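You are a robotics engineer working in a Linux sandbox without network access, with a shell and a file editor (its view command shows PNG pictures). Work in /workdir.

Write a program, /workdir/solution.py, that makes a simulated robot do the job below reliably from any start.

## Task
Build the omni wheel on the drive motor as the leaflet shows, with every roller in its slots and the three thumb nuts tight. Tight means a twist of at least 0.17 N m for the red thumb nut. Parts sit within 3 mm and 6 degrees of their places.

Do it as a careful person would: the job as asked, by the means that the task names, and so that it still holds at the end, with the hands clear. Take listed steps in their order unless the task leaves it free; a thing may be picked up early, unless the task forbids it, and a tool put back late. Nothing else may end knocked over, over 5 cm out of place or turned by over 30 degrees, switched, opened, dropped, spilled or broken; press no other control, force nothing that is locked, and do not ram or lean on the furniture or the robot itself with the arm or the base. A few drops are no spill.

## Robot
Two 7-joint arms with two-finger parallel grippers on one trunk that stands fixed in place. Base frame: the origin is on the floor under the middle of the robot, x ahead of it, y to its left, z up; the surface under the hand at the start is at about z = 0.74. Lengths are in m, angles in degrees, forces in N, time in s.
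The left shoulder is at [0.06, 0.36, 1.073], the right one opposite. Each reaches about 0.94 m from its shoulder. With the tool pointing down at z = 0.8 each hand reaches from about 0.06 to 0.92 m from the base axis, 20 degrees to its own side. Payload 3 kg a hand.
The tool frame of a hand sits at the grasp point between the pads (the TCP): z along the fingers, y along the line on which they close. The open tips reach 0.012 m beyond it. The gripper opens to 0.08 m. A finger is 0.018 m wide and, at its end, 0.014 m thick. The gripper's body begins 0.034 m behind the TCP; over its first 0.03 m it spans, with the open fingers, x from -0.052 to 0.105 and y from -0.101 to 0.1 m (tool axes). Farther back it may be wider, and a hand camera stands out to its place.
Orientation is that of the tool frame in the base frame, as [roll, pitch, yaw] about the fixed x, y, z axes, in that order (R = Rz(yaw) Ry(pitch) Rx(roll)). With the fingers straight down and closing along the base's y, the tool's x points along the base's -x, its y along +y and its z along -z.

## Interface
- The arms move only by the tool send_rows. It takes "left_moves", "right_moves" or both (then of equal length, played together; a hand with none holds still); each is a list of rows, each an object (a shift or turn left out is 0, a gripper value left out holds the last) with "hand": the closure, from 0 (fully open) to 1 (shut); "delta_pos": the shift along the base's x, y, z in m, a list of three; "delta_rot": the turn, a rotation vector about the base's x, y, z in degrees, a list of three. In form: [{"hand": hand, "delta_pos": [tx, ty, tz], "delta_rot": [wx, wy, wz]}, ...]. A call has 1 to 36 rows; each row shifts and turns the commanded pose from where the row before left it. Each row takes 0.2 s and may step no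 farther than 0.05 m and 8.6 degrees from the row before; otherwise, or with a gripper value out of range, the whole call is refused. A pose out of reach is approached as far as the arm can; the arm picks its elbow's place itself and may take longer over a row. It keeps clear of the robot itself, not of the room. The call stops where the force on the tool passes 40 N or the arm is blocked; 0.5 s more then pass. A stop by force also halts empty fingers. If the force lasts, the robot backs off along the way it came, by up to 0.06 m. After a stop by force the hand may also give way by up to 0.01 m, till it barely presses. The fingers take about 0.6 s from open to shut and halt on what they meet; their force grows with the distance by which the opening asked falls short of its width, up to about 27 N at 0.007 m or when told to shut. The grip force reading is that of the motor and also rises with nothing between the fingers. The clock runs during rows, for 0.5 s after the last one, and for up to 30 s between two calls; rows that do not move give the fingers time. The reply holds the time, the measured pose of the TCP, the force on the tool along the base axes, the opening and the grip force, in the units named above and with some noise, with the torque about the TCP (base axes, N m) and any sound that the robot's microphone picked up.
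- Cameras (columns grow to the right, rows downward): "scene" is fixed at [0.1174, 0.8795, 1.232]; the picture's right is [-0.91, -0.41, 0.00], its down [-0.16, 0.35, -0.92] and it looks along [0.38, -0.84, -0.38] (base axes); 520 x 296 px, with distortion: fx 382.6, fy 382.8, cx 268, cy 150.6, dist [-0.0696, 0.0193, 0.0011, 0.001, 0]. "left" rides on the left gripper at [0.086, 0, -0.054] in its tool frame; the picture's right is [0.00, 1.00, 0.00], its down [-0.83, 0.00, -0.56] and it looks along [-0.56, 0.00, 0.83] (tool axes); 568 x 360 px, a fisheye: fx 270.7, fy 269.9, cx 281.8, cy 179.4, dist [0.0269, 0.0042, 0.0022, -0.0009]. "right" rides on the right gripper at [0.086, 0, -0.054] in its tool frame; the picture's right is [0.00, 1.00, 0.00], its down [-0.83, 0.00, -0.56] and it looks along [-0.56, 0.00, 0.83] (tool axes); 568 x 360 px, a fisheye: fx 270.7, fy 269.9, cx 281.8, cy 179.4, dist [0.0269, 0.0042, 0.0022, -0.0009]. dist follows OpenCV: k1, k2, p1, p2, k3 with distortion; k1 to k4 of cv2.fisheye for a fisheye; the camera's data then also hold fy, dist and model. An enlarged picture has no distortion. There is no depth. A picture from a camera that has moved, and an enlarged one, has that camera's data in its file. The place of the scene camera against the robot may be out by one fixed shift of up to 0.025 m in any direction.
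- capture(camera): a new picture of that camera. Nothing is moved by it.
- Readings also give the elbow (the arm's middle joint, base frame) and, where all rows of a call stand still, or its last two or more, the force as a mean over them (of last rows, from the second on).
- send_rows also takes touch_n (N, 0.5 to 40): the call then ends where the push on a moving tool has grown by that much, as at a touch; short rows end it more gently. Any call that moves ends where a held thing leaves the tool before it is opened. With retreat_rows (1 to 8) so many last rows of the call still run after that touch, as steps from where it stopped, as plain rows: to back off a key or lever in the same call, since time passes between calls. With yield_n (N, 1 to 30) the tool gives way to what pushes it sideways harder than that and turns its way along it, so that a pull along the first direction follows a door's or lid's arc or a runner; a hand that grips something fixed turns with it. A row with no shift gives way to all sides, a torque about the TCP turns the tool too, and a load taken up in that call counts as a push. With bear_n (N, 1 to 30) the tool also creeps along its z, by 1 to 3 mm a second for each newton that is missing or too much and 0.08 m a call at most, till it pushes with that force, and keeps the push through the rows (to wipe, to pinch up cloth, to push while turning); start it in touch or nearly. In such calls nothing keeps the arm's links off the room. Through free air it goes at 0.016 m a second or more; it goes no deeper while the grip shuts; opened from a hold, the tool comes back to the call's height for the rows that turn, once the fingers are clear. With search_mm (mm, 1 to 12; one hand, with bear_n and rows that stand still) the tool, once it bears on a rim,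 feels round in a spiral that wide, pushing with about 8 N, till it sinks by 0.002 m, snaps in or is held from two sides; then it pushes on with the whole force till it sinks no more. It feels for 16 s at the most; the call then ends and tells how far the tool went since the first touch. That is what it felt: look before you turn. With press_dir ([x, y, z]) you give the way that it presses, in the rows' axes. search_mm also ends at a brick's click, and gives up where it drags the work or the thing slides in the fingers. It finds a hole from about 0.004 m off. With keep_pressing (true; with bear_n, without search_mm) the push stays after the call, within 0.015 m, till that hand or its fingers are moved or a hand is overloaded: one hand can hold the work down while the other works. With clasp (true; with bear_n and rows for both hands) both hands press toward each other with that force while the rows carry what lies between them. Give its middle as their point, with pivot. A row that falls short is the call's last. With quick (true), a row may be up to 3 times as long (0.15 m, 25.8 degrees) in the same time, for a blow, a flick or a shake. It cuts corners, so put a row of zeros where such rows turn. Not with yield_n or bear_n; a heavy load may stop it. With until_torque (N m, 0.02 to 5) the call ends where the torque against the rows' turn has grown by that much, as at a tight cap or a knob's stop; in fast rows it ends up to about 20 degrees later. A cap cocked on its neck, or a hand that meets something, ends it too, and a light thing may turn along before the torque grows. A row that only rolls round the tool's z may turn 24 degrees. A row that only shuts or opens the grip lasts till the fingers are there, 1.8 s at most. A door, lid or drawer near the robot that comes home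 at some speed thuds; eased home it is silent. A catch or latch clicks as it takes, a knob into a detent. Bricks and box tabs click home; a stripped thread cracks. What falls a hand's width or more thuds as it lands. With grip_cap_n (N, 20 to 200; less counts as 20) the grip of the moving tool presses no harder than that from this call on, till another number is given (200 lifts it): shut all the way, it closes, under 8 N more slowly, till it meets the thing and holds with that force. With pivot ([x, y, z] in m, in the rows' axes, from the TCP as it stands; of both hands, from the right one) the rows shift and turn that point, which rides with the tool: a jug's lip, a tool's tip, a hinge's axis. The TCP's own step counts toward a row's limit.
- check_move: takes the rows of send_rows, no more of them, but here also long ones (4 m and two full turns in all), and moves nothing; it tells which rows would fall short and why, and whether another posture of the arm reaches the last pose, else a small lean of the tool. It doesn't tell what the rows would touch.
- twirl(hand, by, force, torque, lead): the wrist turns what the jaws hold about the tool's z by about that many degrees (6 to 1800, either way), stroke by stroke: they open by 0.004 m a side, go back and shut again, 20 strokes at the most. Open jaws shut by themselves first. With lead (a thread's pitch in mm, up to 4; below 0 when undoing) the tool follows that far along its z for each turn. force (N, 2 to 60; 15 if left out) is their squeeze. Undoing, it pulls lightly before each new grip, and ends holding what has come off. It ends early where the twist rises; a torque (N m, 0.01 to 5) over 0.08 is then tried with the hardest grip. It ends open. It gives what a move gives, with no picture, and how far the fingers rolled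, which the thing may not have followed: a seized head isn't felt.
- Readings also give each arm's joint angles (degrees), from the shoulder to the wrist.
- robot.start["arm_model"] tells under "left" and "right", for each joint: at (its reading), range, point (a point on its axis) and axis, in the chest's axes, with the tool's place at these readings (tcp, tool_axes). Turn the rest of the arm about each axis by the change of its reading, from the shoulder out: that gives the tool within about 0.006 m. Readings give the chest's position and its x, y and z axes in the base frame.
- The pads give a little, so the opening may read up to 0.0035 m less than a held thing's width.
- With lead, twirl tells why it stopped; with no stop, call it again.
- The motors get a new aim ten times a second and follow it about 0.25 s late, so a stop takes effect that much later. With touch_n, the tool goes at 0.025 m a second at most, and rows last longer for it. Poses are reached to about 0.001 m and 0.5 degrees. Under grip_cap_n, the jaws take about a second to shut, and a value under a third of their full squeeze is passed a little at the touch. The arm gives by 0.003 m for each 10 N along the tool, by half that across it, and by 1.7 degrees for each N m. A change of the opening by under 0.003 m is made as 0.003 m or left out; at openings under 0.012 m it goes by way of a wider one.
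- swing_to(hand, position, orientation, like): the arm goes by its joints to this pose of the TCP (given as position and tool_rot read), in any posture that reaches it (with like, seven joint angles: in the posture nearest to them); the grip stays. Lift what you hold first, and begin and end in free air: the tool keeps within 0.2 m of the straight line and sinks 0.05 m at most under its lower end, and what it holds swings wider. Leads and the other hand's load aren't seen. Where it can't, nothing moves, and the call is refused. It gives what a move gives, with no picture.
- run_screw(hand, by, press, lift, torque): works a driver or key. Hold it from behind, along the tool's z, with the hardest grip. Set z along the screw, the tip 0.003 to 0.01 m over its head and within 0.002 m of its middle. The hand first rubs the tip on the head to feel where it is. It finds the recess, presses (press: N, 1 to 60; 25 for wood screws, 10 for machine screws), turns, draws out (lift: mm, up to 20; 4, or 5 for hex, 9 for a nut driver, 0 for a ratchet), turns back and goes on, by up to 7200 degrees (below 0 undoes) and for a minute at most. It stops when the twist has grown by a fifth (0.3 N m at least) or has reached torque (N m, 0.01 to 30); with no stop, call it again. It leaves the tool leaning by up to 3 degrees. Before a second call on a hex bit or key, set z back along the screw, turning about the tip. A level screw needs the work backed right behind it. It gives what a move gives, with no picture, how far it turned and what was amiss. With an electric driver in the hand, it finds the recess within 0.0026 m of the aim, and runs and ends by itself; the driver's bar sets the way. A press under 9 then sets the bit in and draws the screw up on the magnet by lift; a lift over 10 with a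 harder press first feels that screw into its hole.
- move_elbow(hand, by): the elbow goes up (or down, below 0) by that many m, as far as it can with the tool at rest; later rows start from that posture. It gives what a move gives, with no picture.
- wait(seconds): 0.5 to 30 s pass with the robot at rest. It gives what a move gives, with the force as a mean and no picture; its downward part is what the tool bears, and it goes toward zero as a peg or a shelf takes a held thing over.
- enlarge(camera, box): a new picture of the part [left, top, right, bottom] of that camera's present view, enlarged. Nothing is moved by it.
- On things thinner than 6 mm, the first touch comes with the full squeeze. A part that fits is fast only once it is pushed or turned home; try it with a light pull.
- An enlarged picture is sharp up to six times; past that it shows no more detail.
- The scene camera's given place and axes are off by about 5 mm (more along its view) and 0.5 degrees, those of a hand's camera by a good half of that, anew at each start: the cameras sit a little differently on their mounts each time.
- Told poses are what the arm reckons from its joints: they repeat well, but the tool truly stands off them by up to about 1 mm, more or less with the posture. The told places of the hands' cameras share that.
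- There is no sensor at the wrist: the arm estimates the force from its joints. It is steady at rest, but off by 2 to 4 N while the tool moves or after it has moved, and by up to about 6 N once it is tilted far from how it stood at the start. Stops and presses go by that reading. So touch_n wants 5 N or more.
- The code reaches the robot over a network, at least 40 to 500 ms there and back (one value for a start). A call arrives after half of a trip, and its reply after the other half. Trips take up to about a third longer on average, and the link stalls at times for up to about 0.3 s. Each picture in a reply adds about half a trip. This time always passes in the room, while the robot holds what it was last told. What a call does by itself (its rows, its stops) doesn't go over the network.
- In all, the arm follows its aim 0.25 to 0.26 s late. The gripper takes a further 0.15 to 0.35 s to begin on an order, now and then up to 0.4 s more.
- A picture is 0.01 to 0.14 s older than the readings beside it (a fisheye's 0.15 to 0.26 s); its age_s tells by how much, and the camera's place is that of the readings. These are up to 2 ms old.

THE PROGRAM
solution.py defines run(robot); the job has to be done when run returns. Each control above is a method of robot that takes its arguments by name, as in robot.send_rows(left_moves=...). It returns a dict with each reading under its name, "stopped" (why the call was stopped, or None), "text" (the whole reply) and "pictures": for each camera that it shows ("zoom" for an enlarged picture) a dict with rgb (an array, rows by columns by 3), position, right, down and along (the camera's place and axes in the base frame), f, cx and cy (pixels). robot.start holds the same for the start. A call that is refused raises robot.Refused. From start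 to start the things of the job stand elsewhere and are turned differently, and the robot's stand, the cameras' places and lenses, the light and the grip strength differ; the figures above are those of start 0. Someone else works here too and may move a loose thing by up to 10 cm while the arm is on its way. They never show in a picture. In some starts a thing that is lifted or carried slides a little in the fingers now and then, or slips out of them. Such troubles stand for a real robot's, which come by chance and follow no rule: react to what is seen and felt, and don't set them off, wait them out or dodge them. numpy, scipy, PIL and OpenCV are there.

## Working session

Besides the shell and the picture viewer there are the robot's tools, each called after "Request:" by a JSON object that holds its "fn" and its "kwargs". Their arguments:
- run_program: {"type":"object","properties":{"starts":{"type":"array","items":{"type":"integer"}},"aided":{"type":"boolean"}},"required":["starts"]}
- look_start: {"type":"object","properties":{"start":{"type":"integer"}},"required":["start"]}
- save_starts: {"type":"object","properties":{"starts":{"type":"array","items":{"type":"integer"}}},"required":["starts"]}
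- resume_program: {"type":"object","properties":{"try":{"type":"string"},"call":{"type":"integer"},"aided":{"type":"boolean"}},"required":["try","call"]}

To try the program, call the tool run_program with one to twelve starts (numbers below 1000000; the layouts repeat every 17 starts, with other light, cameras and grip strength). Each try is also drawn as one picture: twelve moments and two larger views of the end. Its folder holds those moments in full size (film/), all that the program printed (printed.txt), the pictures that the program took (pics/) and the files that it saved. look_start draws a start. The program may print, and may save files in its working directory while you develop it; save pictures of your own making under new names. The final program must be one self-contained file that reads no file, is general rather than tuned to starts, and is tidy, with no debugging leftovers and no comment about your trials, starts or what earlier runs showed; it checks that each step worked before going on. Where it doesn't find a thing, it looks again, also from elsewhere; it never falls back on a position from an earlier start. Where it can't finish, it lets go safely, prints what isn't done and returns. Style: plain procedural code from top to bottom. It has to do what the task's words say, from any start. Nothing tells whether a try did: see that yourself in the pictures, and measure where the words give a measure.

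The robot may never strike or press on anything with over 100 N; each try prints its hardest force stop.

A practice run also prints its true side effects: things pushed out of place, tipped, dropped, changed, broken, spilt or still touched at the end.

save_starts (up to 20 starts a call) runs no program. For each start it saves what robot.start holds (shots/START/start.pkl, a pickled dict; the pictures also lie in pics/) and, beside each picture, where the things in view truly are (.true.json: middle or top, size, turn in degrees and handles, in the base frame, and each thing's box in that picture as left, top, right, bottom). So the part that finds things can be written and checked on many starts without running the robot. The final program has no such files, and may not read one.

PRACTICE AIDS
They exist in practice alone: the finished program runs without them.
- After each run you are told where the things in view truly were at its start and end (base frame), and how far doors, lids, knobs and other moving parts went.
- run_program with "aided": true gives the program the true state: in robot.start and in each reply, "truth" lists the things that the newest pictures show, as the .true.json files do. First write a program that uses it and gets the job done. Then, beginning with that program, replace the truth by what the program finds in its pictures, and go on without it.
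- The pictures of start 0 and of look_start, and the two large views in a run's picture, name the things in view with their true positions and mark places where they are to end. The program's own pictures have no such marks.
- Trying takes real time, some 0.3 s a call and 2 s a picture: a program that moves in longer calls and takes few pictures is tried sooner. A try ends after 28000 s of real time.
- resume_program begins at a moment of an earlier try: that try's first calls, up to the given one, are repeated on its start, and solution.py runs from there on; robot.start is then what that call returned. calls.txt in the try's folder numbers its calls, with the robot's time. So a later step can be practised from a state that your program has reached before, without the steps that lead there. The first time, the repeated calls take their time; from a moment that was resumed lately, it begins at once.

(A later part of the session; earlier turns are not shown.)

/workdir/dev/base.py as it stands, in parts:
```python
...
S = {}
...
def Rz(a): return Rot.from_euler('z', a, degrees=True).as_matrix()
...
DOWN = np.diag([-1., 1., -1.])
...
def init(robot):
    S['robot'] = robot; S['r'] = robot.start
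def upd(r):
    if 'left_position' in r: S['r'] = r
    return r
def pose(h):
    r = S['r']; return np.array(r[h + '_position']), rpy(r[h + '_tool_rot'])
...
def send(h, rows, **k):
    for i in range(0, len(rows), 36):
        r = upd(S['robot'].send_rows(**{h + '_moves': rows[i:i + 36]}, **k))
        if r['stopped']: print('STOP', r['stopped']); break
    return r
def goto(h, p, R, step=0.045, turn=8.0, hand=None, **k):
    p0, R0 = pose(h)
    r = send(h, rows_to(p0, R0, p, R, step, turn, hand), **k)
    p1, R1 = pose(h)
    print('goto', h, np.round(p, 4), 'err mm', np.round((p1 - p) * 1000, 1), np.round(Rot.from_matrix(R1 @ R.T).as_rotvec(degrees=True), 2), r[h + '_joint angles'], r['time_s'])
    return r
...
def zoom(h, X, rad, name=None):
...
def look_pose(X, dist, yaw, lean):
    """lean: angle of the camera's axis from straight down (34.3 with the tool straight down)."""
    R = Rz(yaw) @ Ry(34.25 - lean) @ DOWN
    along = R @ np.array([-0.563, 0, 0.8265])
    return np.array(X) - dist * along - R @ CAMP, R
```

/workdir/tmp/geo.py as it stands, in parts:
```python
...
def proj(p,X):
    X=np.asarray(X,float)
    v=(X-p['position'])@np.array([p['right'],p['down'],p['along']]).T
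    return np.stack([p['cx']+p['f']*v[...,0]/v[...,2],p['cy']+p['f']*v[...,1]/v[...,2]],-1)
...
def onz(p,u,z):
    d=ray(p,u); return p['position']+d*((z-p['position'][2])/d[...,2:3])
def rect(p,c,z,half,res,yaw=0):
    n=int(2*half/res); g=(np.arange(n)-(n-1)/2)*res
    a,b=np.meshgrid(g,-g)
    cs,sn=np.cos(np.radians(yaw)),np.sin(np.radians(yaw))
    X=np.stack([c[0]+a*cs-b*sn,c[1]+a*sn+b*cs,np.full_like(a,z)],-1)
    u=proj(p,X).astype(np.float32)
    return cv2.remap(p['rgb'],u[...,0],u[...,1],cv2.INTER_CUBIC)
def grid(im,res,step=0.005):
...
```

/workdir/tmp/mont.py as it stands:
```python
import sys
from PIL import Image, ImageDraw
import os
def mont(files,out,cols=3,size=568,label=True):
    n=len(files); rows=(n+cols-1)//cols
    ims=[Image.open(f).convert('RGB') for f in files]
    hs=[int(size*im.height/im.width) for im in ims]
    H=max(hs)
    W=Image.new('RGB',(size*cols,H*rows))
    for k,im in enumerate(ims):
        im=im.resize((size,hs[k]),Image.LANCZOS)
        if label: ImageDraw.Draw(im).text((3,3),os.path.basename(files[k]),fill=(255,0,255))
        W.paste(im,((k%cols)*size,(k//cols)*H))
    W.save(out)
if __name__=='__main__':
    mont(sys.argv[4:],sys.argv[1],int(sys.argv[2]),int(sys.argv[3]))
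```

View /workdir/tmp/grey_r.png

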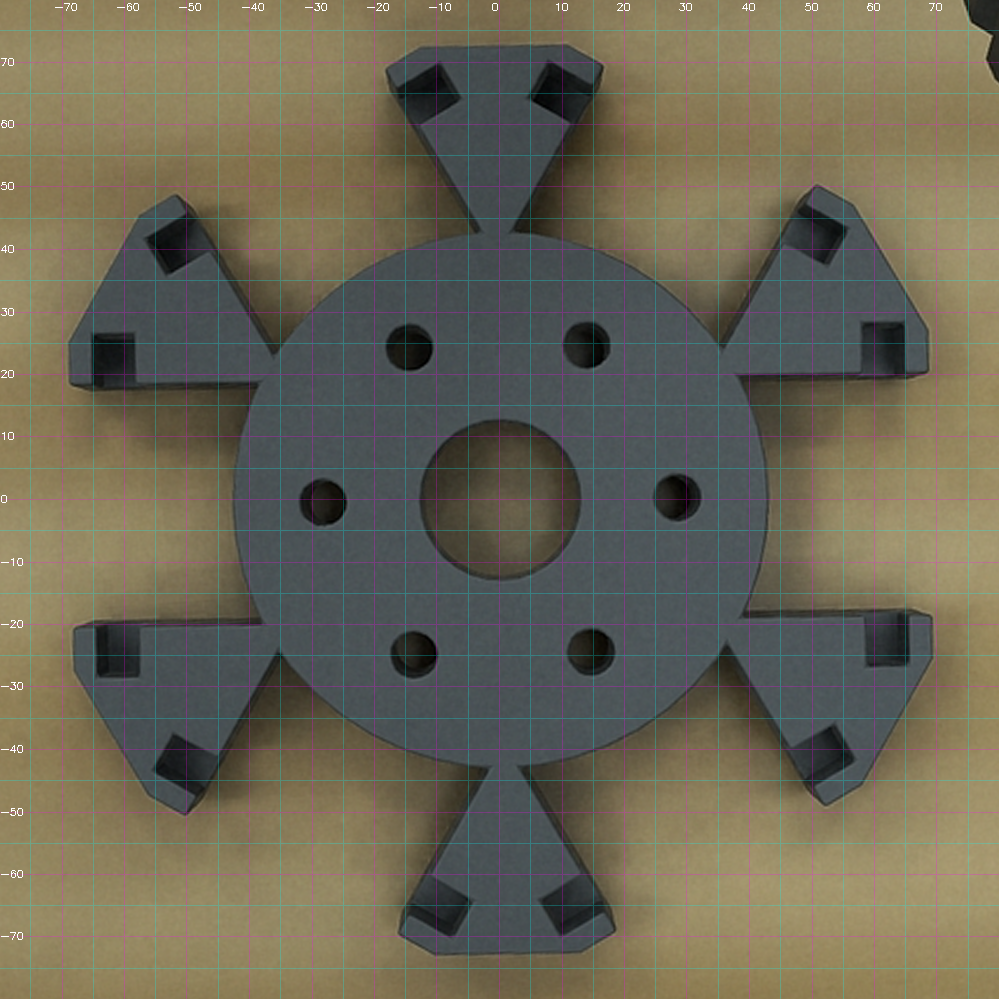

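```bash
cd /workdir && cat > dev/kin.py <<'E'
def fk(h, q):
    m = S['robot'].start['arm_model'][h]
    R = np.eye(3); t = np.zeros(3); axes = []; pts = []
    for i in range(7):
        a = np.array(m['axis'][i]); a = a / np.linalg.norm(a); c = np.array(m['point'][i])
        axes.append(R @ a); pts.append(R @ c + t)
        Ri = cv2.Rodrigues(a * np.radians(q[i] - m['at'][i]))[0]
        t = t + R @ (c - Ri @ c); R = R @ Ri
    ch = np.array(S['robot'].start['chest position'])
    return R @ np.array(m['tcp']) + t + ch, R @ np.array(m['tool_axes']).T, np.array(axes), np.array(pts) + ch
def ik(h, p, R, q0, pull=0.0, rest=None):
    lim = np.array(S['robot'].start['arm_model'][h]['range'])
    q = np.array(q0, float)
    for it in range(80):
        pc, Rc, ax, pt = fk(h, q)
        e = np.r_[p - pc, 0.3 * cv2.Rodrigues(R @ Rc.T)[0].ravel()]
        J = np.vstack([np.cross(ax, pc - pt).T, 0.3 * ax.T])
        Ji = J.T @ np.linalg.inv(J @ J.T + 1e-4 * np.eye(6))
        dq = Ji @ e
        if rest is not None and it < 50: dq += (np.eye(7) - Ji @ J) @ (0.3 * np.radians(rest - q) * np.array([.3, .1, 1, .1, .5, .1, 0]))
        dq = np.degrees(dq); dq *= min(1, 20 / (np.abs(dq).max() + 1e-9))
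        q = np.clip(q + dq, lim[:, 0] + 3, lim[:, 1] - 3)
    return q, np.linalg.norm(e)
REST = np.array([0, 0, 0, 120, 0, 60, 0.])
def swing(h, p, R):
    best = None
    for q7 in (-150, -45, 60):
        q, e = ik(h, np.array(p, float), R, np.r_[REST[:6], q7], rest=REST)
        if best is None or e < best[1] - 1e-4: best = q, e
    q, e = best
    r = upd(S['robot'].swing_to(hand=h, position=list(map(float, p)), orientation=Rot.from_matrix(R).as_euler('xyz', degrees=True).tolist(), like=q.tolist()))
    p1, R1 = pose(h)
    print('swing', h, np.round(p, 4), 'err mm', np.round((p1 - p) * 1000, 1), np.round(Rot.from_matrix(R1 @ R.T).as_rotvec(degrees=True), 2), np.round(q, 1), round(e, 4), r[h + '_joint angles'], r['time_s'], r['stopped'])
    return r
E
cat > dev/p2.py <<'E'
def run(robot):
    init(robot)
    T={t['name']:t for t in robot.start['truth']}
    # right hand poses for the left camera
    P=np.array([0.45,-0.12,1.05])
    swing('right',P,DOWN)
    # left camera looks horizontally along -y at the right hand
    X=P+[0,0,0.03]
    p,R=look_pose(X,0.30,-90,90)
    swing('left',p,R)
    for k,yaw in enumerate([0,90,-90]):
        swing('right',P,Rz(yaw)@DOWN)
        z=zoom('left',X+[0,0,0.03],0.15,f'hand{k}')
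        pickle.dump(pose('right'),open(f'hand{k}_pose.pkl','wb'))
        zoom('left',P,0.06,f'fing{k}')
    send('right',[{'hand':1.0}]); print(S['r']['text'])
    zoom('left',P,0.04,f'fing3')
    zoom('right',P,0.04,f'fing4')
    send('right',[{'hand':0.7}]); print(S['r']['text'])
    zoom('left',P,0.04,f'fing5')
    zoom('right',P,0.04,f'fing6')
    send('right',[{'hand':0.}])
    swing('left',[0.45,0.35,1.05],DOWN)
    h='right'
    X=np.array([0.42,-0.413,0.752])
    for k,(yaw,lean) in enumerate([(12,0),(12,50),(102,50)]):
        p,R=look_pose(X,0.17,yaw,lean); swing(h,p,R); zoom(h,X,0.035,f'roller{k}')
    p,R=look_pose([0.5,-0.25,0.74],0.42,0,0); swing(h,p,R); robot.capture(camera='right')
E
cat dev/base.py dev/kin.py dev/p2.py > solution.py
```

```text
(no output)
```

Request:
{"fn": "run_program", "kwargs": {"starts": [11], "aided": true}}

```text
start 11: the program ran to its end; ended at 48 s after 27 calls; force stops 0; side effects: none; picture: runs/005_start11/film.png
truly, at the start (base frame, m): drive motor middle [0.592, 0.028, 0.806], turned 91.0 degrees; brass bush middle [0.333, 0.4, 0.762], turned -146.0 degrees; grey star plate middle [0.411, 0.227, 0.746], turned -94.0 degrees; orange star plate middle [0.596, 0.217, 0.754], turned -103.0 degrees; white star plate middle [0.584, 0.401, 0.744], turned -91.0 degrees; clamp ring middle [0.373, -0.054, 0.743], turned 54.0 degrees; blue roller middle [0.42, -0.413, 0.752], turned -168.0 degrees; blue roller middle [0.403, 0.048, 0.752], turned -72.0 degrees; blue roller middle [0.408, -0.261, 0.752], turned -92.0 degrees; blue roller middle [0.467, -0.087, 0.752], turned 55.0 degrees; blue roller middle [0.602, -0.33, 0.758], turned -121.0 degrees; blue roller middle [0.583, -0.47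, 0.752], turned -125.0 degrees; blue roller middle [0.635, -0.125, 0.752], turned 79.0 degrees; blue roller middle [0.536, -0.079, 0.752], turned 3.0 degrees; blue roller middle [0.478, -0.005, 0.752], turned 72.0 degrees; blue roller middle [0.67, -0.371, 0.752], turned -81.0 degrees
truly, at the end (base frame, m): drive motor middle [0.592, 0.028, 0.806], turned 91.0 degrees; brass bush middle [0.333, 0.4, 0.762], turned -146.0 degrees; grey star plate middle [0.411, 0.227, 0.746], turned -94.0 degrees; orange star plate middle [0.596, 0.217, 0.754], turned -103.0 degrees; white star plate middle [0.584, 0.401, 0.744], turned -91.0 degrees; clamp ring middle [0.373, -0.054, 0.743], turned 54.0 degrees; blue roller middle [0.42, -0.413, 0.752], turned -168.0 degrees; blue roller middle [0.403, 0.048, 0.752], turned -72.0 degrees; blue roller middle [0.408, -0.261, 0.752], turned -92.0 degrees; blue roller middle [0.467, -0.087, 0.752], turned 55.0 degrees; blue roller middle [0.602, -0.33, 0.758], turned -121.0 degrees; blue roller middle [0.583, -0.47, 0.752], turned -125.0 degrees; blue roller middle [0.635, -0.125, 0.752], turned 79.0 degrees; blue roller middle [0.536, -0.079, 0.752], turned 3.0 degrees; blue roller middle [0.478, -0.005, 0.752], turned 72.0 degrees; blue roller middle [0.67, -0.371, 0.752], turned -81.0 degrees
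 90.0]
left_wrist_force: [2.7, 1.1, 0.9]
left_mean force: [2.69, 1.17, 0.97]
left_torque: [-0.15, 0.32, -0.64]
left_opening: 0.0801
left_gripper_force: 0.0
left_joint angles: [23.4, -21.6, -2.1, 144.0, 66.8, 55.8, -108.6]
left_elbow: [0.025, 0.378, 1.397]
right_position: [0.4501, -0.1202, 1.0502]
right_tool_rot: [180.0, 0.0, 90.1]
right_wrist_force: [1.7, 0.7, 0.7]
right_mean force: [1.67, 0.65, 0.76]
right_torque: [-0.14, 0.06, -0.11]
right_opening: 0.0
right_gripper_force: 31.7
right_joint angles: [10.6, -14.9, 20.2, 137.3, 6.0, 56.9, 116.8]
right_elbow: [0.0491, -0.3329, 1.398]
right joints allow a turn about the tool's z of: [0.0, -330.0]
chest position: [0.0, -0.0001, 1.0729]
chest axes: [[1.0, 0.0, 0.0], [0.0, 1.0, 0.0], [0.0, 0.0, 1.0]]
time_s: 24.0
left_position: [0.4499, 0.087, 1.1206]
left_tool_rot: [-179.9, 55.5, 90.0]
left_wrist_force: [2.7, 1.2, 1.0]
left_mean force: [2.61, 1.15, 0.96]
left_torque: [-0.15, 0.31, -0.63]
left_opening: 0.0801
left_gripper_force: 0.0
left_joint angles: [23.4, -21.6, -2.1, 144.0, 66.8, 55.8, -108.6]
left_elbow: [0.025, 0.378, 1.397]
right_position: [0.4501, -0.1202, 1.0502]
right_tool_rot: [180.0, 0.0, 90.1]
right_wrist_force: [1.6, 0.7, 0.8]
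right_mean force: [1.66, 0.65, 0.78]
right_torque: [-0.15, 0.05, -0.11]
right_opening: 0.0241
right_gripper_force: 0.1
right_joint angles: [10.6, -14.9, 20.2, 137.3, 6.0, 56.9, 116.8]
right_elbow: [0.0491, -0.3329, 1.398]
right joints allow a turn about the tool's z of: [0.0, -330.0]
chest position: [0.0, -0.0001, 1.0729]
chest axes: [[1.0, 0.0, 0.0], [0.0, 1.0, 0.0], [0.0, 0.0, 1.0]]
swing left [0.45 0.35 1.05] err mm [ 0.   0.5 -0.3] [ 0.  -0.2 -0. ] [  1.1 -26.4   0.3 148.7   0.2  57.7   1.3] 0.0 [0.7, -26.5, 0.7, 148.9, 0.3, 57.4, 1.2] 30.4 None
swing right [ 0.4598 -0.4045  0.829 ] err mm [-0.1 -0.1 -0.2] [0.07 0.07 0.04] [ -1.1  19.2  -1.9 131.6  -8.8  62.7  -8.7] 0.0 [-2.8, 19.3, -0.2, 131.5, -9.4, 62.9, -8.3] 34.5 None
swing right [ 0.3879 -0.4198  0.8326] err mm [0.3 0.1 0.1] [ 0.15 -0.22 -0.17] [   2.6    2.     0.8  162.6   95.2    2.3 -103.5] 0.0 [0.6, 2.1, 2.7, 162.3, 96.5, 2.3, -104.8] 38.7 None
swing right [ 0.4268 -0.4451  0.8326] err mm [-0.8 -0.4 -0.2] [-0.09 -0.31 -0.08] [ -13.2    5.1   -2.   154.1   28.1   31.3 -142.7] 0.0 [-7.9, 5.0, -7.2, 154.3, 29.2, 31.1, -143.6] 42.1 None
swing right [ 0.5406 -0.25    1.067 ] err mm [-0.   0.2 -0.2] [-0.25  0.15 -0.03] [  7.9  12.5   2.6 100.9   5.5 100.3  10. ] 0.0 [9.2, 12.7, 1.3, 100.7, 5.5, 100.5, 10.0] 47.5 None
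```

```bash
cd /workdir/runs/005_start11; grep -v '^[lrc][a-z_ ]*:' printed.txt | cut -c1-250; python3 ../../tmp/mont.py ../../tmp/m1.png 3 568 hand{0,1,2}.png fing{0,1,2,3,5,6}.png; ls pics | tail -3
```

```text
swing right [ 0.45 -0.12  1.05] err mm [0.5 0.5 0. ] [-0.  0. -0.] [ 24.2 -14.    7.2 137.3   2.1  56.6  30. ] 0.0 [23.5, -14.0, 7.9, 137.3, 2.2, 56.6, 29.9] 1.8 None
swing left [0.45   0.087  1.1206] err mm [-0.4  0.  -0. ] [ 0.25 -0.   -0.2 ] [  22.8  -21.6   -1.6  144.1   67.3   55.9 -108.8] 0.0 [23.4, -21.6, -2.1, 144.0, 66.8, 55.8, -108.6] 6.0 None
swing right [ 0.45 -0.12  1.05] err mm [0.4 0.  0.3] [-0.  0. -0.] [ 24.2 -14.    7.2 137.3   2.1  56.6  30. ] 0.0 [23.4, -14.0, 7.9, 137.3, 2.3, 56.7, 29.8] 7.2 None
swing right [ 0.45 -0.12  1.05] err mm [ 0.1 -0.3  0.1] [-0.1  0.1  0.2] [ 24.2 -14.    7.2 137.3   2.1  56.6 -60. ] 0.0 [25.5, -14.0, 5.9, 137.3, 1.7, 56.8, -59.9] 11.7 None
swing right [ 0.45 -0.12  1.05] err mm [ 0.2 -0.3  0.3] [ 0. -0. -0.] [ 13.8 -14.6  17.2 137.3   5.1  56.8 116. ] 0.0088 [10.6, -14.9, 20.2, 137.3, 6.0, 56.9, 116.9] 18.1 None
time_s: 21.1
right joints allow a turn about the tool's z of: [0.0, -330.0]
time_s: 24.0
right joints allow a turn about the tool's z of: [0.0, -330.0]
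swing left [0.45 0.35 1.05] err mm [ 0.   0.5 -0.3] [ 0.  -0.2 -0. ] [  1.1 -26.4   0.3 148.7   0.2  57.7   1.3] 0.0 [0.7, -26.5, 0.7, 148.9, 0.3, 57.4, 1.2] 30.4 None
swing right [ 0.4598 -0.4045  0.829 ] err mm [-0.1 -0.1 -0.2] [0.07 0.07 0.04] [ -1.1  19.2  -1.9 131.6  -8.8  62.7  -8.7] 0.0 [-2.8, 19.3, -0.2, 131.5, -9.4, 62.9, -8.3] 34.5 None
swing right [ 0.3879 -0.4198  0.8326] err mm [0.3 0.1 0.1] [ 0.15 -0.22 -0.17] [   2.6    2.     0.8  162.6   95.2    2.3 -103.5] 0.0 [0.6, 2.1, 2.7, 162.3, 96.5, 2.3, -104.8] 38.7 None
swing right [ 0.4268 -0.4451  0.8326] err mm [-0.8 -0.4 -0.2] [-0.09 -0.31 -0.08] [ -13.2    5.1   -2.   154.1   28.1   31.3 -142.7] 0.0 [-7.9, 5.0, -7.2, 154.3, 29.2, 31.1, -143.6] 42.1 None
swing right [ 0.5406 -0.25    1.067 ] err mm [-0.   0.2 -0.2] [-0.25  0.15 -0.03] [  7.9  12.5   2.6 100.9   5.5 100.3  10. ] 0.0 [9.2, 12.7, 1.3, 100.7, 5.5, 100.5, 10.0] 47.5 None
031_zoom.png
034_right.json
034_right.png
```

View /workdir/tmp/m1.png

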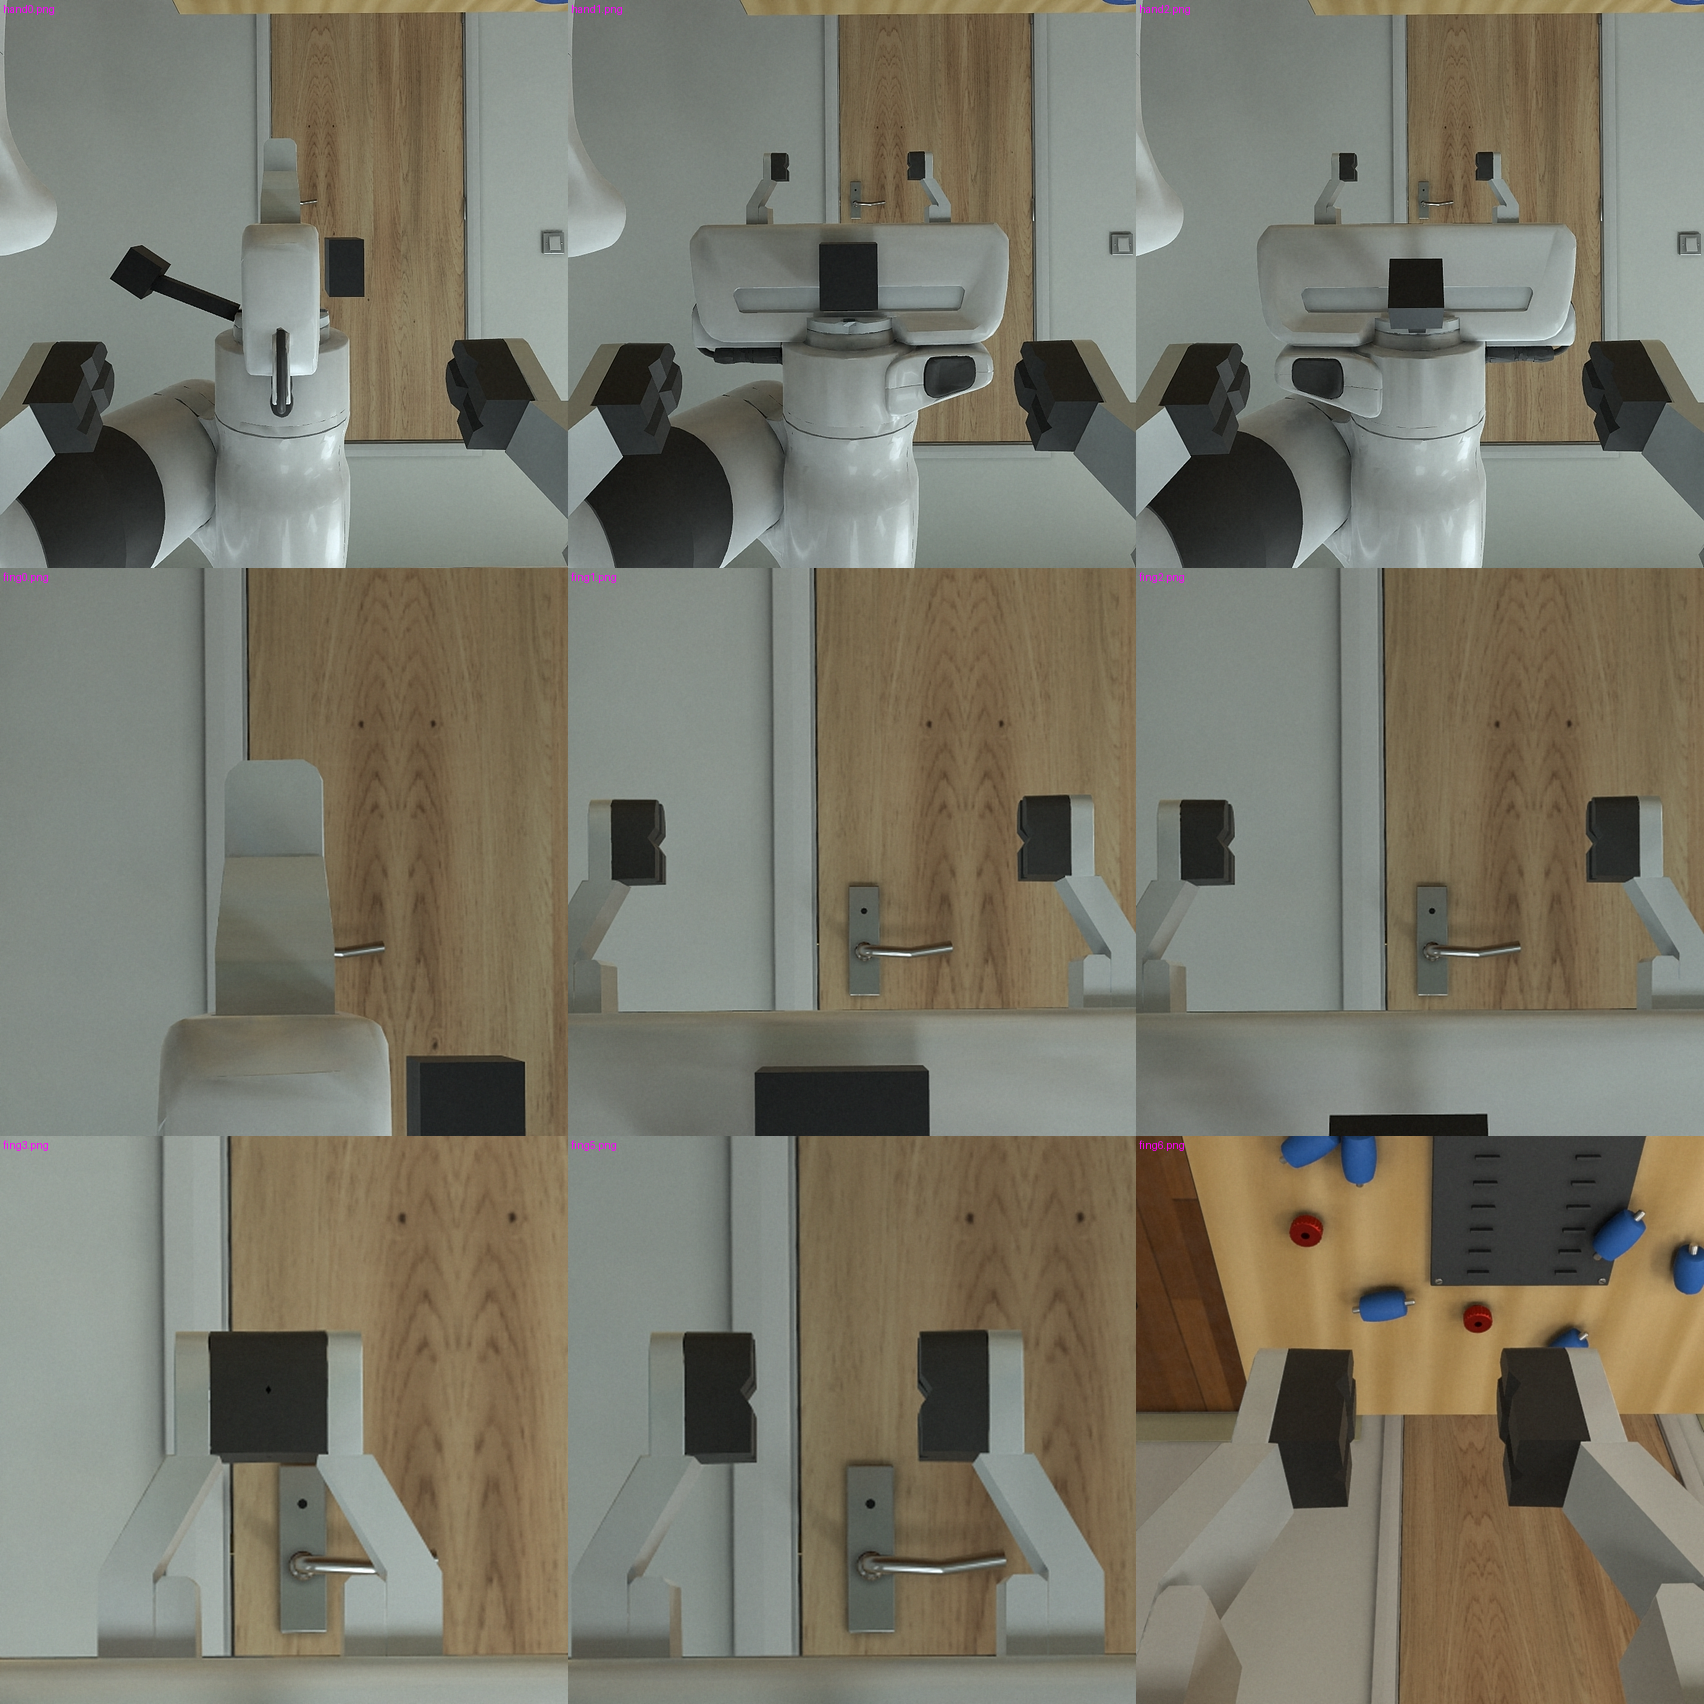

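```bash
cd /workdir/runs/005_start11; python3 ../../tmp/mont.py ../../tmp/m1.png 4 426 roller{0,1,2}.png pics/034_right.png; cat > ../../tmp/a.py <<'E'
from geo import *
L=lambda n:pickle.load(open(f'/workdir/runs/005_start11/{n}.pkl','rb'))
p=L('roller0'); c=onz(p,(284,284),0.752); print(c)
im=rect(p,c,0.752,0.035,0.0001,12)
cv2.imwrite('/workdir/tmp/r_r.png',grid(im,0.0001)[...,::-1])
# hand silhouettes in tool frame
def toolrect(p,P,axis,off,half,res):
    n=int(2*half/res); g=(np.arange(n)-(n-1)/2)*res
    a,b=np.meshgrid(g,-g)
    X=np.stack([P[0]+a,np.full_like(a,P[1]+off),P[2]+b],-1)
    u=proj(p,X).astype(np.float32)
    return cv2.remap(p['rgb'],u[...,0],u[...,1],cv2.INTER_CUBIC)
P=np.array([0.45,-0.12,1.05])
a=grid(toolrect(L('fing5'),P,0,0.009,0.04,0.000115),0.000115)
b=grid(toolrect(L('hand0'),P+[0,0,0.05],0,0,0.14,0.0004),0.0004,0.01)
cv2.imwrite('/workdir/tmp/h_r.png',np.hstack([a[:695],b[:695]])[...,::-1])
E
cd ../../tmp; python3 a.py; python3 -c "
from PIL import Image
a=Image.open('m1.png');b=Image.open('r_r.png');c=Image.open('h_r.png')
W=Image.new('RGB',(2100,1130));W.paste(a,(0,0));W.paste(b,(0,430));W.paste(c,(700,430));W.save('m2.png')"
```

```text
[ 0.41937763 -0.41312373  0.752     ]
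```

View /workdir/tmp/m2.png

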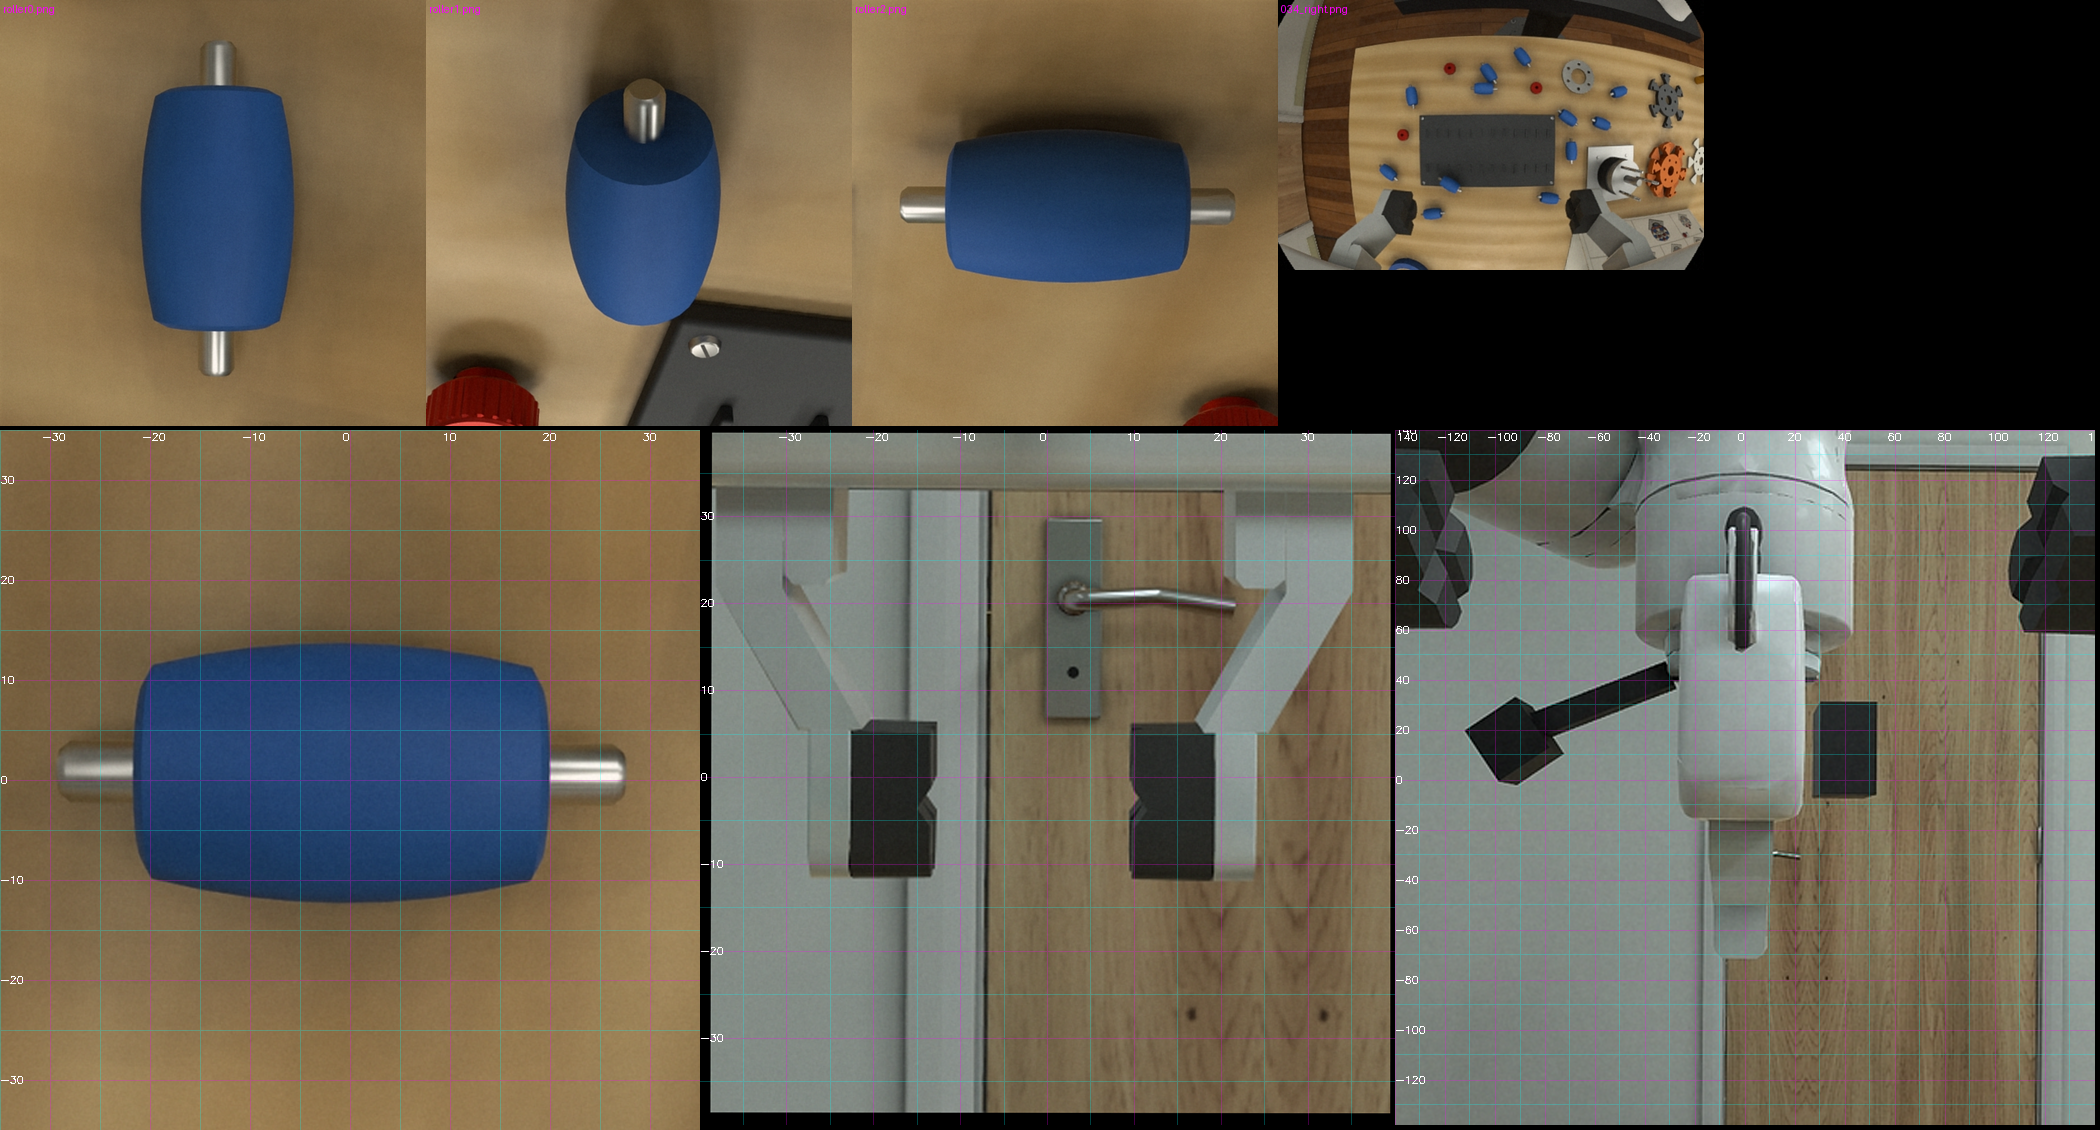

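```bash
cd /workdir && cat > tmp/a.py <<'E'
import pickle,numpy as np
np.set_printoptions(precision=4,suppress=True,linewidth=200)
for s in range(0,17,2):
    d=pickle.load(open(f'/workdir/shots/{s}/start.pkl','rb'))
    for h in ['left','right']:
        m=d['arm_model'][h]; R=np.array(m['tool_axes']).T; p=np.array(m['tcp'])+d['chest position']
        c=d['pictures'][h]
        print(s,h,R.T@(c['position']-p),R.T@c['right'],R.T@c['along'],c['f'],c['cx'],c['cy'],c['rgb'].shape,m['point'][0],p-d[h+'_position'])
E
python3 tmp/a.py
```

```text
0 left [ 0.0856  0.     -0.0548] [ 0.0011  1.     -0.0005] [-0.5631  0.0011  0.8264] 270.7 281.8 179.4 (360, 568, 3) [0.06, 0.36, 0.0] [ 0.0002 -0.0001 -0.0001]
0 right [ 0.0864 -0.0006 -0.0549] [ 0.001   1.     -0.0004] [-0.5628  0.0009  0.8266] 270.7 281.8 179.4 (360, 568, 3) [0.06, -0.36, 0.0] [0.0003 0.0001 0.    ]
2 left [ 0.0849  0.001  -0.0545] [-0.0002  1.     -0.0002] [-0.563   0.0001  0.8265] 270.7 281.8 179.4 (360, 568, 3) [0.06, 0.36, 0.0] [-0.0001  0.      0.0001]
2 right [ 0.0857 -0.0006 -0.0552] [-0.0003  1.     -0.0004] [-0.5629  0.0002  0.8264] 270.7 281.8 179.4 (360, 568, 3) [0.06, -0.36, 0.0] [-0.0001 -0.0005  0.0001]
4 left [ 0.086   0.0011 -0.0546] [-0.0003  1.     -0.0012] [-0.5616  0.0008  0.8274] 270.7 281.8 179.4 (360, 568, 3) [0.06, 0.36, 0.0] [-0.0001  0.     -0.0001]
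4 right [ 0.0859 -0.0003 -0.0546] [ 0.0001  1.     -0.0013] [-0.5618  0.0011  0.8273] 270.7 281.8 179.4 (360, 568, 3) [0.06, -0.36, 0.0] [ 0.      0.     -0.0001]
6 left [ 0.0871 -0.0007 -0.0547] [-0.0004  1.     -0.0008] [-0.5625  0.0003  0.8267] 270.7 281.8 179.4 (360, 568, 3) [0.06, 0.36, 0.0] [-0.0001  0.0002  0.0002]
6 right [ 0.0863  0.0004 -0.055 ] [-0.0004  1.     -0.0009] [-0.5625  0.0005  0.8268] 270.7 281.8 179.4 (360, 568, 3) [0.06, -0.36, 0.0] [-0.0001  0.0001  0.0002]
8 left [ 0.0856 -0.0009 -0.0547] [0.0008 1.     0.0004] [-0.562   0.0001  0.8271] 270.7 281.8 179.4 (360, 568, 3) [0.06, 0.36, 0.0] [-0.0001 -0.0001  0.0003]
8 right [ 0.0865  0.0001 -0.0546] [0.0007 1.     0.0004] [-0.5621  0.0001  0.8272] 270.7 281.8 179.4 (360, 568, 3) [0.06, -0.36, 0.0] [-0.0002  0.0001  0.0002]
10 left [ 0.0871  0.0003 -0.0549] [-0.0005  1.     -0.0016] [-0.5617  0.001   0.8273] 270.7 281.8 179.4 (360, 568, 3) [0.06, 0.36, 0.0] [-0.0002 -0.0001 -0.0001]
10 right [ 0.0858  0.0008 -0.0548] [-0.0005  1.     -0.0017] [-0.5615  0.0012  0.8275] 270.7 281.8 179.4 (360, 568, 3) [0.06, -0.36, 0.0] [-0.0003  0.     -0.0001]
12 left [ 0.0873  0.0003 -0.0547] [-0.      1.      0.0014] [-0.5628 -0.0011  0.8265] 270.7 281.8 179.4 (360, 568, 3) [0.06, 0.36, 0.0] [-0.0001  0.      0.    ]
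12 right [ 0.0862  0.0007 -0.0553] [0.0001 1.     0.001 ] [-0.5632 -0.0008  0.8263] 270.7 281.8 179.4 (360, 568, 3) [0.06, -0.36, 0.0] [ 0.0001  0.     -0.0001]
14 left [ 0.0871  0.0012 -0.0547] [-0.0005  1.      0.0006] [-0.5624 -0.0007  0.8269] 270.7 281.8 179.4 (360, 568, 3) [0.06, 0.36, 0.0] [-0.0001 -0.0003 -0.    ]
14 right [ 0.0853  0.0007 -0.0553] [-0.0006  1.      0.0002] [-0.5624 -0.0006  0.827 ] 270.7 281.8 179.4 (360, 568, 3) [0.06, -0.36, 0.0] [-0.0001 -0.0002  0.0001]
16 left [ 0.0859 -0.0009 -0.0547] [ 0.0001  1.     -0.0014] [-0.5618  0.0012  0.8273] 270.7 281.8 179.4 (360, 568, 3) [0.06, 0.36, 0.0] [-0.0001 -0.0003 -0.0002]
16 right [ 0.0871 -0.     -0.055 ] [ 0.0001  1.     -0.0015] [-0.5617  0.0013  0.8273] 270.7 281.8 179.4 (360, 568, 3) [0.06, -0.36, 0.0] [ 0.     -0.0002 -0.0002]
```

```bash
cd /workdir && cat > tmp/a.py <<'E'
import pickle,numpy as np,glob
np.set_printoptions(precision=4,suppress=True,linewidth=200)
for f in sorted(glob.glob('runs/00[45]_start11/*.pkl')):
    c=pickle.load(open(f,'rb'))
    if 'pose' in f: continue
    p,R=c['tool']
    print(f[-20:],R.T@(c['position']-p),R.T@c['right'],R.T@c['along'],c['f'])
E
python3 tmp/a.py
```

```text
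tart11/bush_side.pkl [ 0.0861 -0.0009 -0.0546] [0.0001 1.     0.0005] [-0.5619 -0.0004  0.8271] 1532.6
start11/bush_top.pkl [ 0.0863 -0.0009 -0.0544] [-0.0011  1.      0.0007] [-0.5616 -0.0012  0.8275] 1536.4
tart11/grey_side.pkl [ 0.0863 -0.0006 -0.0547] [-0.0009  1.     -0.0005] [-0.5573 -0.      0.8303] 729.6
start11/grey_top.pkl [ 0.0868 -0.0009 -0.0544] [0.0001 1.     0.0007] [-0.5634 -0.0005  0.8262] 665.4
art11/motor_side.pkl [ 0.0858 -0.001  -0.0544] [-0.0017  1.     -0.0007] [-0.5614 -0.0003  0.8275] 621.6
tart11/motor_top.pkl [ 0.0858 -0.0009 -0.0545] [ 0.0004  1.     -0.0012] [-0.5619  0.0012  0.8272] 614.7
rt11/orange_side.pkl [ 0.0861 -0.0019 -0.0554] [-0.0028  1.     -0.0005] [-0.5613 -0.0012  0.8276] 691.8
art11/orange_top.pkl [ 0.086  -0.0004 -0.0534] [0.0003 1.     0.0006] [-0.5635 -0.0003  0.8261] 668.7
tart11/ring_side.pkl [ 0.0859 -0.0004 -0.0547] [-0.0013  1.     -0.0013] [-0.5612  0.0003  0.8277] 1341.8
start11/ring_top.pkl [ 0.0864 -0.0007 -0.0544] [0.0004 1.     0.0002] [-0.5645  0.0001  0.8255] 1206.3
art11/white_side.pkl [ 0.0857 -0.0004 -0.0546] [-0.0002  1.      0.0012] [-0.5593 -0.0011  0.829 ] 741.1
tart11/white_top.pkl [ 0.0863 -0.0009 -0.0544] [ 0.0004  1.     -0.0023] [-0.5621  0.0021  0.8271] 663.9
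05_start11/fing0.pkl [ 0.0854  0.0003 -0.0539] [0.0004 1.     0.0007] [-0.5625 -0.0004  0.8268] 1381.4
05_start11/fing1.pkl [ 0.0855  0.0003 -0.0538] [0.0004 1.     0.0007] [-0.5625 -0.0005  0.8268] 1381.4
05_start11/fing2.pkl [ 0.0855  0.0003 -0.0538] [0.0003 1.     0.0008] [-0.5625 -0.0005  0.8268] 1381.4
05_start11/fing3.pkl [ 0.0855  0.0003 -0.0538] [0.0003 1.     0.0008] [-0.5625 -0.0005  0.8268] 2115.2
05_start11/fing4.pkl [ 0.0865 -0.0003 -0.0547] [-0.0009  1.      0.0009] [-0.5634 -0.0013  0.8262] 589.2
05_start11/fing5.pkl [ 0.0855  0.0003 -0.0538] [0.0003 1.     0.0008] [-0.5625 -0.0005  0.8268] 2115.2
05_start11/fing6.pkl [ 0.0865 -0.0003 -0.0547] [-0.0008  1.      0.0009] [-0.5634 -0.0013  0.8262] 589.2
05_start11/hand0.pkl [ 0.0854  0.0003 -0.0539] [0.0004 1.     0.0007] [-0.5625 -0.0004  0.8268] 462.7
05_start11/hand1.pkl [ 0.0855  0.0003 -0.0538] [0.0003 1.     0.0008] [-0.5625 -0.0005  0.8268] 463.6
05_start11/hand2.pkl [ 0.0855  0.0003 -0.0538] [0.0004 1.     0.0007] [-0.5625 -0.0004  0.8268] 463.6
_start11/roller0.pkl [ 0.0868  0.0005 -0.0547] [-0.0013  1.0001  0.0014] [-0.5617 -0.002   0.8274] 1344.8
_start11/roller1.pkl [ 0.0867 -0.0002 -0.0548] [ 0.0004  1.     -0.0002] [-0.5609  0.0005  0.8279] 1346.3
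_start11/roller2.pkl [ 0.0856  0.0002 -0.0548] [-0.0015  0.9999 -0.0008] [-0.562  -0.0002  0.8271] 1344.8
```

```bash
cd /workdir && cat > dev/p3.py <<'E'
D=[]
def rec(h,X,rad,name):
    upd(S['robot'].wait(seconds=0.5))
    p=dict(zoom(h,X,rad)); p['tool']=pose(h); p['name']=name; p['hand']=h; p['opening']=S['r'][h+'_opening']; p['q']=S['r'][h+'_joint angles']; D.append(p)
def run(robot):
    init(robot)
    T={t['name']:t for t in robot.start['truth']}
    swing('right',[0.35,-0.4,1.05],DOWN)
    h='left'
    X=np.array(T['white star plate']['centre'][:2]+[0.748])
    swing(h,X+[0,0,0.10],DOWN)
    def fingers(h,tag):
        p,R=pose(h)
        for sg in (-1,1): rec(h,p+R@[0,sg*0.047,-0.004],0.02,f'fopen{sg}'+tag)
    fingers(h,'')
    for k,yaw in enumerate([0,75,150,-75]):
        goto(h,X+[0,0,0.10],Rz(yaw)@DOWN if k!=3 else Rz(30)@DOWN)
        if k==3: goto(h,X+[0,0,0.10],Rz(yaw)@DOWN)
        rec(h,X,0.08,f'white_a{k}')
    goto(h,X+[0,0,0.10],DOWN)
    for k,dz in enumerate([0.04,0.18]):
        goto(h,X+[-0.02,0,dz],DOWN); rec(h,X,0.08,f'white_b{k}')
    for k,yaw in enumerate([0,90,170,-70]):
        p,R=look_pose(X,0.2,yaw,0); swing(h,p,R); rec(h,X,0.08,f'white_c{k}')
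    swing(h,X+[0,0,0.16],DOWN)
    send(h,[{'hand':1.0}]); p,R=pose(h); rec(h,p+R@[0,0,-0.004],0.025,'fshut'); send(h,[{'hand':0.}])
    for nm,key,z in [('orange','orange star plate',0.768),('grey','grey star plate',0.752)]:
        X=np.array(T[key]['centre'][:2]+[z])
        p,R=look_pose(X,0.2,90,0); swing(h,p+[0,0,0.02],R); rec(h,X,0.08,f'{nm}_0')
        goto(h,X+[0,0,0.14],DOWN); rec(h,X,0.08,f'{nm}_1')
    X=np.array(T['drive motor']['centre'][:2]+[0.83])
    p,R=look_pose(X,0.22,-90,0); swing(h,p+[0,0,0.0],R); rec(h,X,0.08,f'motor_0')
    goto(h,X+[0,0,0.1],DOWN); rec(h,X,0.08,f'motor_1')
    goto(h,X+[0,0,0.1],Rz(90)@DOWN); rec(h,X,0.08,f'motor_2')
    # small moves
    for d in [0.0003,0.0003,0.0003,0,0,-0.001]:
        p0=pose(h)[0]; send(h,[{'delta_pos':[d,0,0]}]); print('small',d,np.round((pose(h)[0]-p0)*1000,1))
    swing(h,[0.35,0.4,1.05],DOWN)
    h='right'
    X=np.array(T['clamp ring']['centre'][:2]+[0.747])
    swing(h,X+[0,0,0.16],DOWN)
    fingers(h,'R')
    for k,yaw in enumerate([0,75,150]):
        goto(h,X+[0,0,0.16],Rz(yaw)@DOWN)
        rec(h,X,0.05,f'ring_a{k}')
    p,R=look_pose([0.5,-0.2,0.74],0.42,0,0); swing(h,p,R); c=robot.capture(camera='right')['pictures']['right']
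    hsv=cv2.cvtColor(c['rgb'],cv2.COLOR_RGB2HSV)
    m=(((hsv[...,0]<5)|(hsv[...,0]>172))&(hsv[...,1]>150)&(hsv[...,2]>70)).astype(np.uint8); m[:,430:]=0; m[280:]=0
    n,l,st,ce=cv2.connectedComponentsWithStats(m)
    k=1+np.argmax(st[1:,4]); u=ce[k]
    xy=cv2.fisheye.undistortPoints(np.array([[u]]),np.array([[c['f'],0,c['cx']],[0,c['fy'],c['cy']],[0,0,1]]),c['dist'])[0,0]
    d=xy[0]*c['right']+xy[1]*c['down']+c['along']; X=c['position']+d*(0.75-c['position'][2])/d[2]; print('nut',X)
    for k,(yaw,lean) in enumerate([(0,0),(0,40),(90,65)]):
        p,R=look_pose(X,0.17,yaw,lean); p[2]=max(p[2],0.82); swing(h,p,R); rec(h,X,0.025,f'nut{k}')
    pickle.dump(D,open('data.pkl','wb'))
E
cat dev/base.py dev/kin.py dev/p3.py > solution.py
```

```text
(no output)
```

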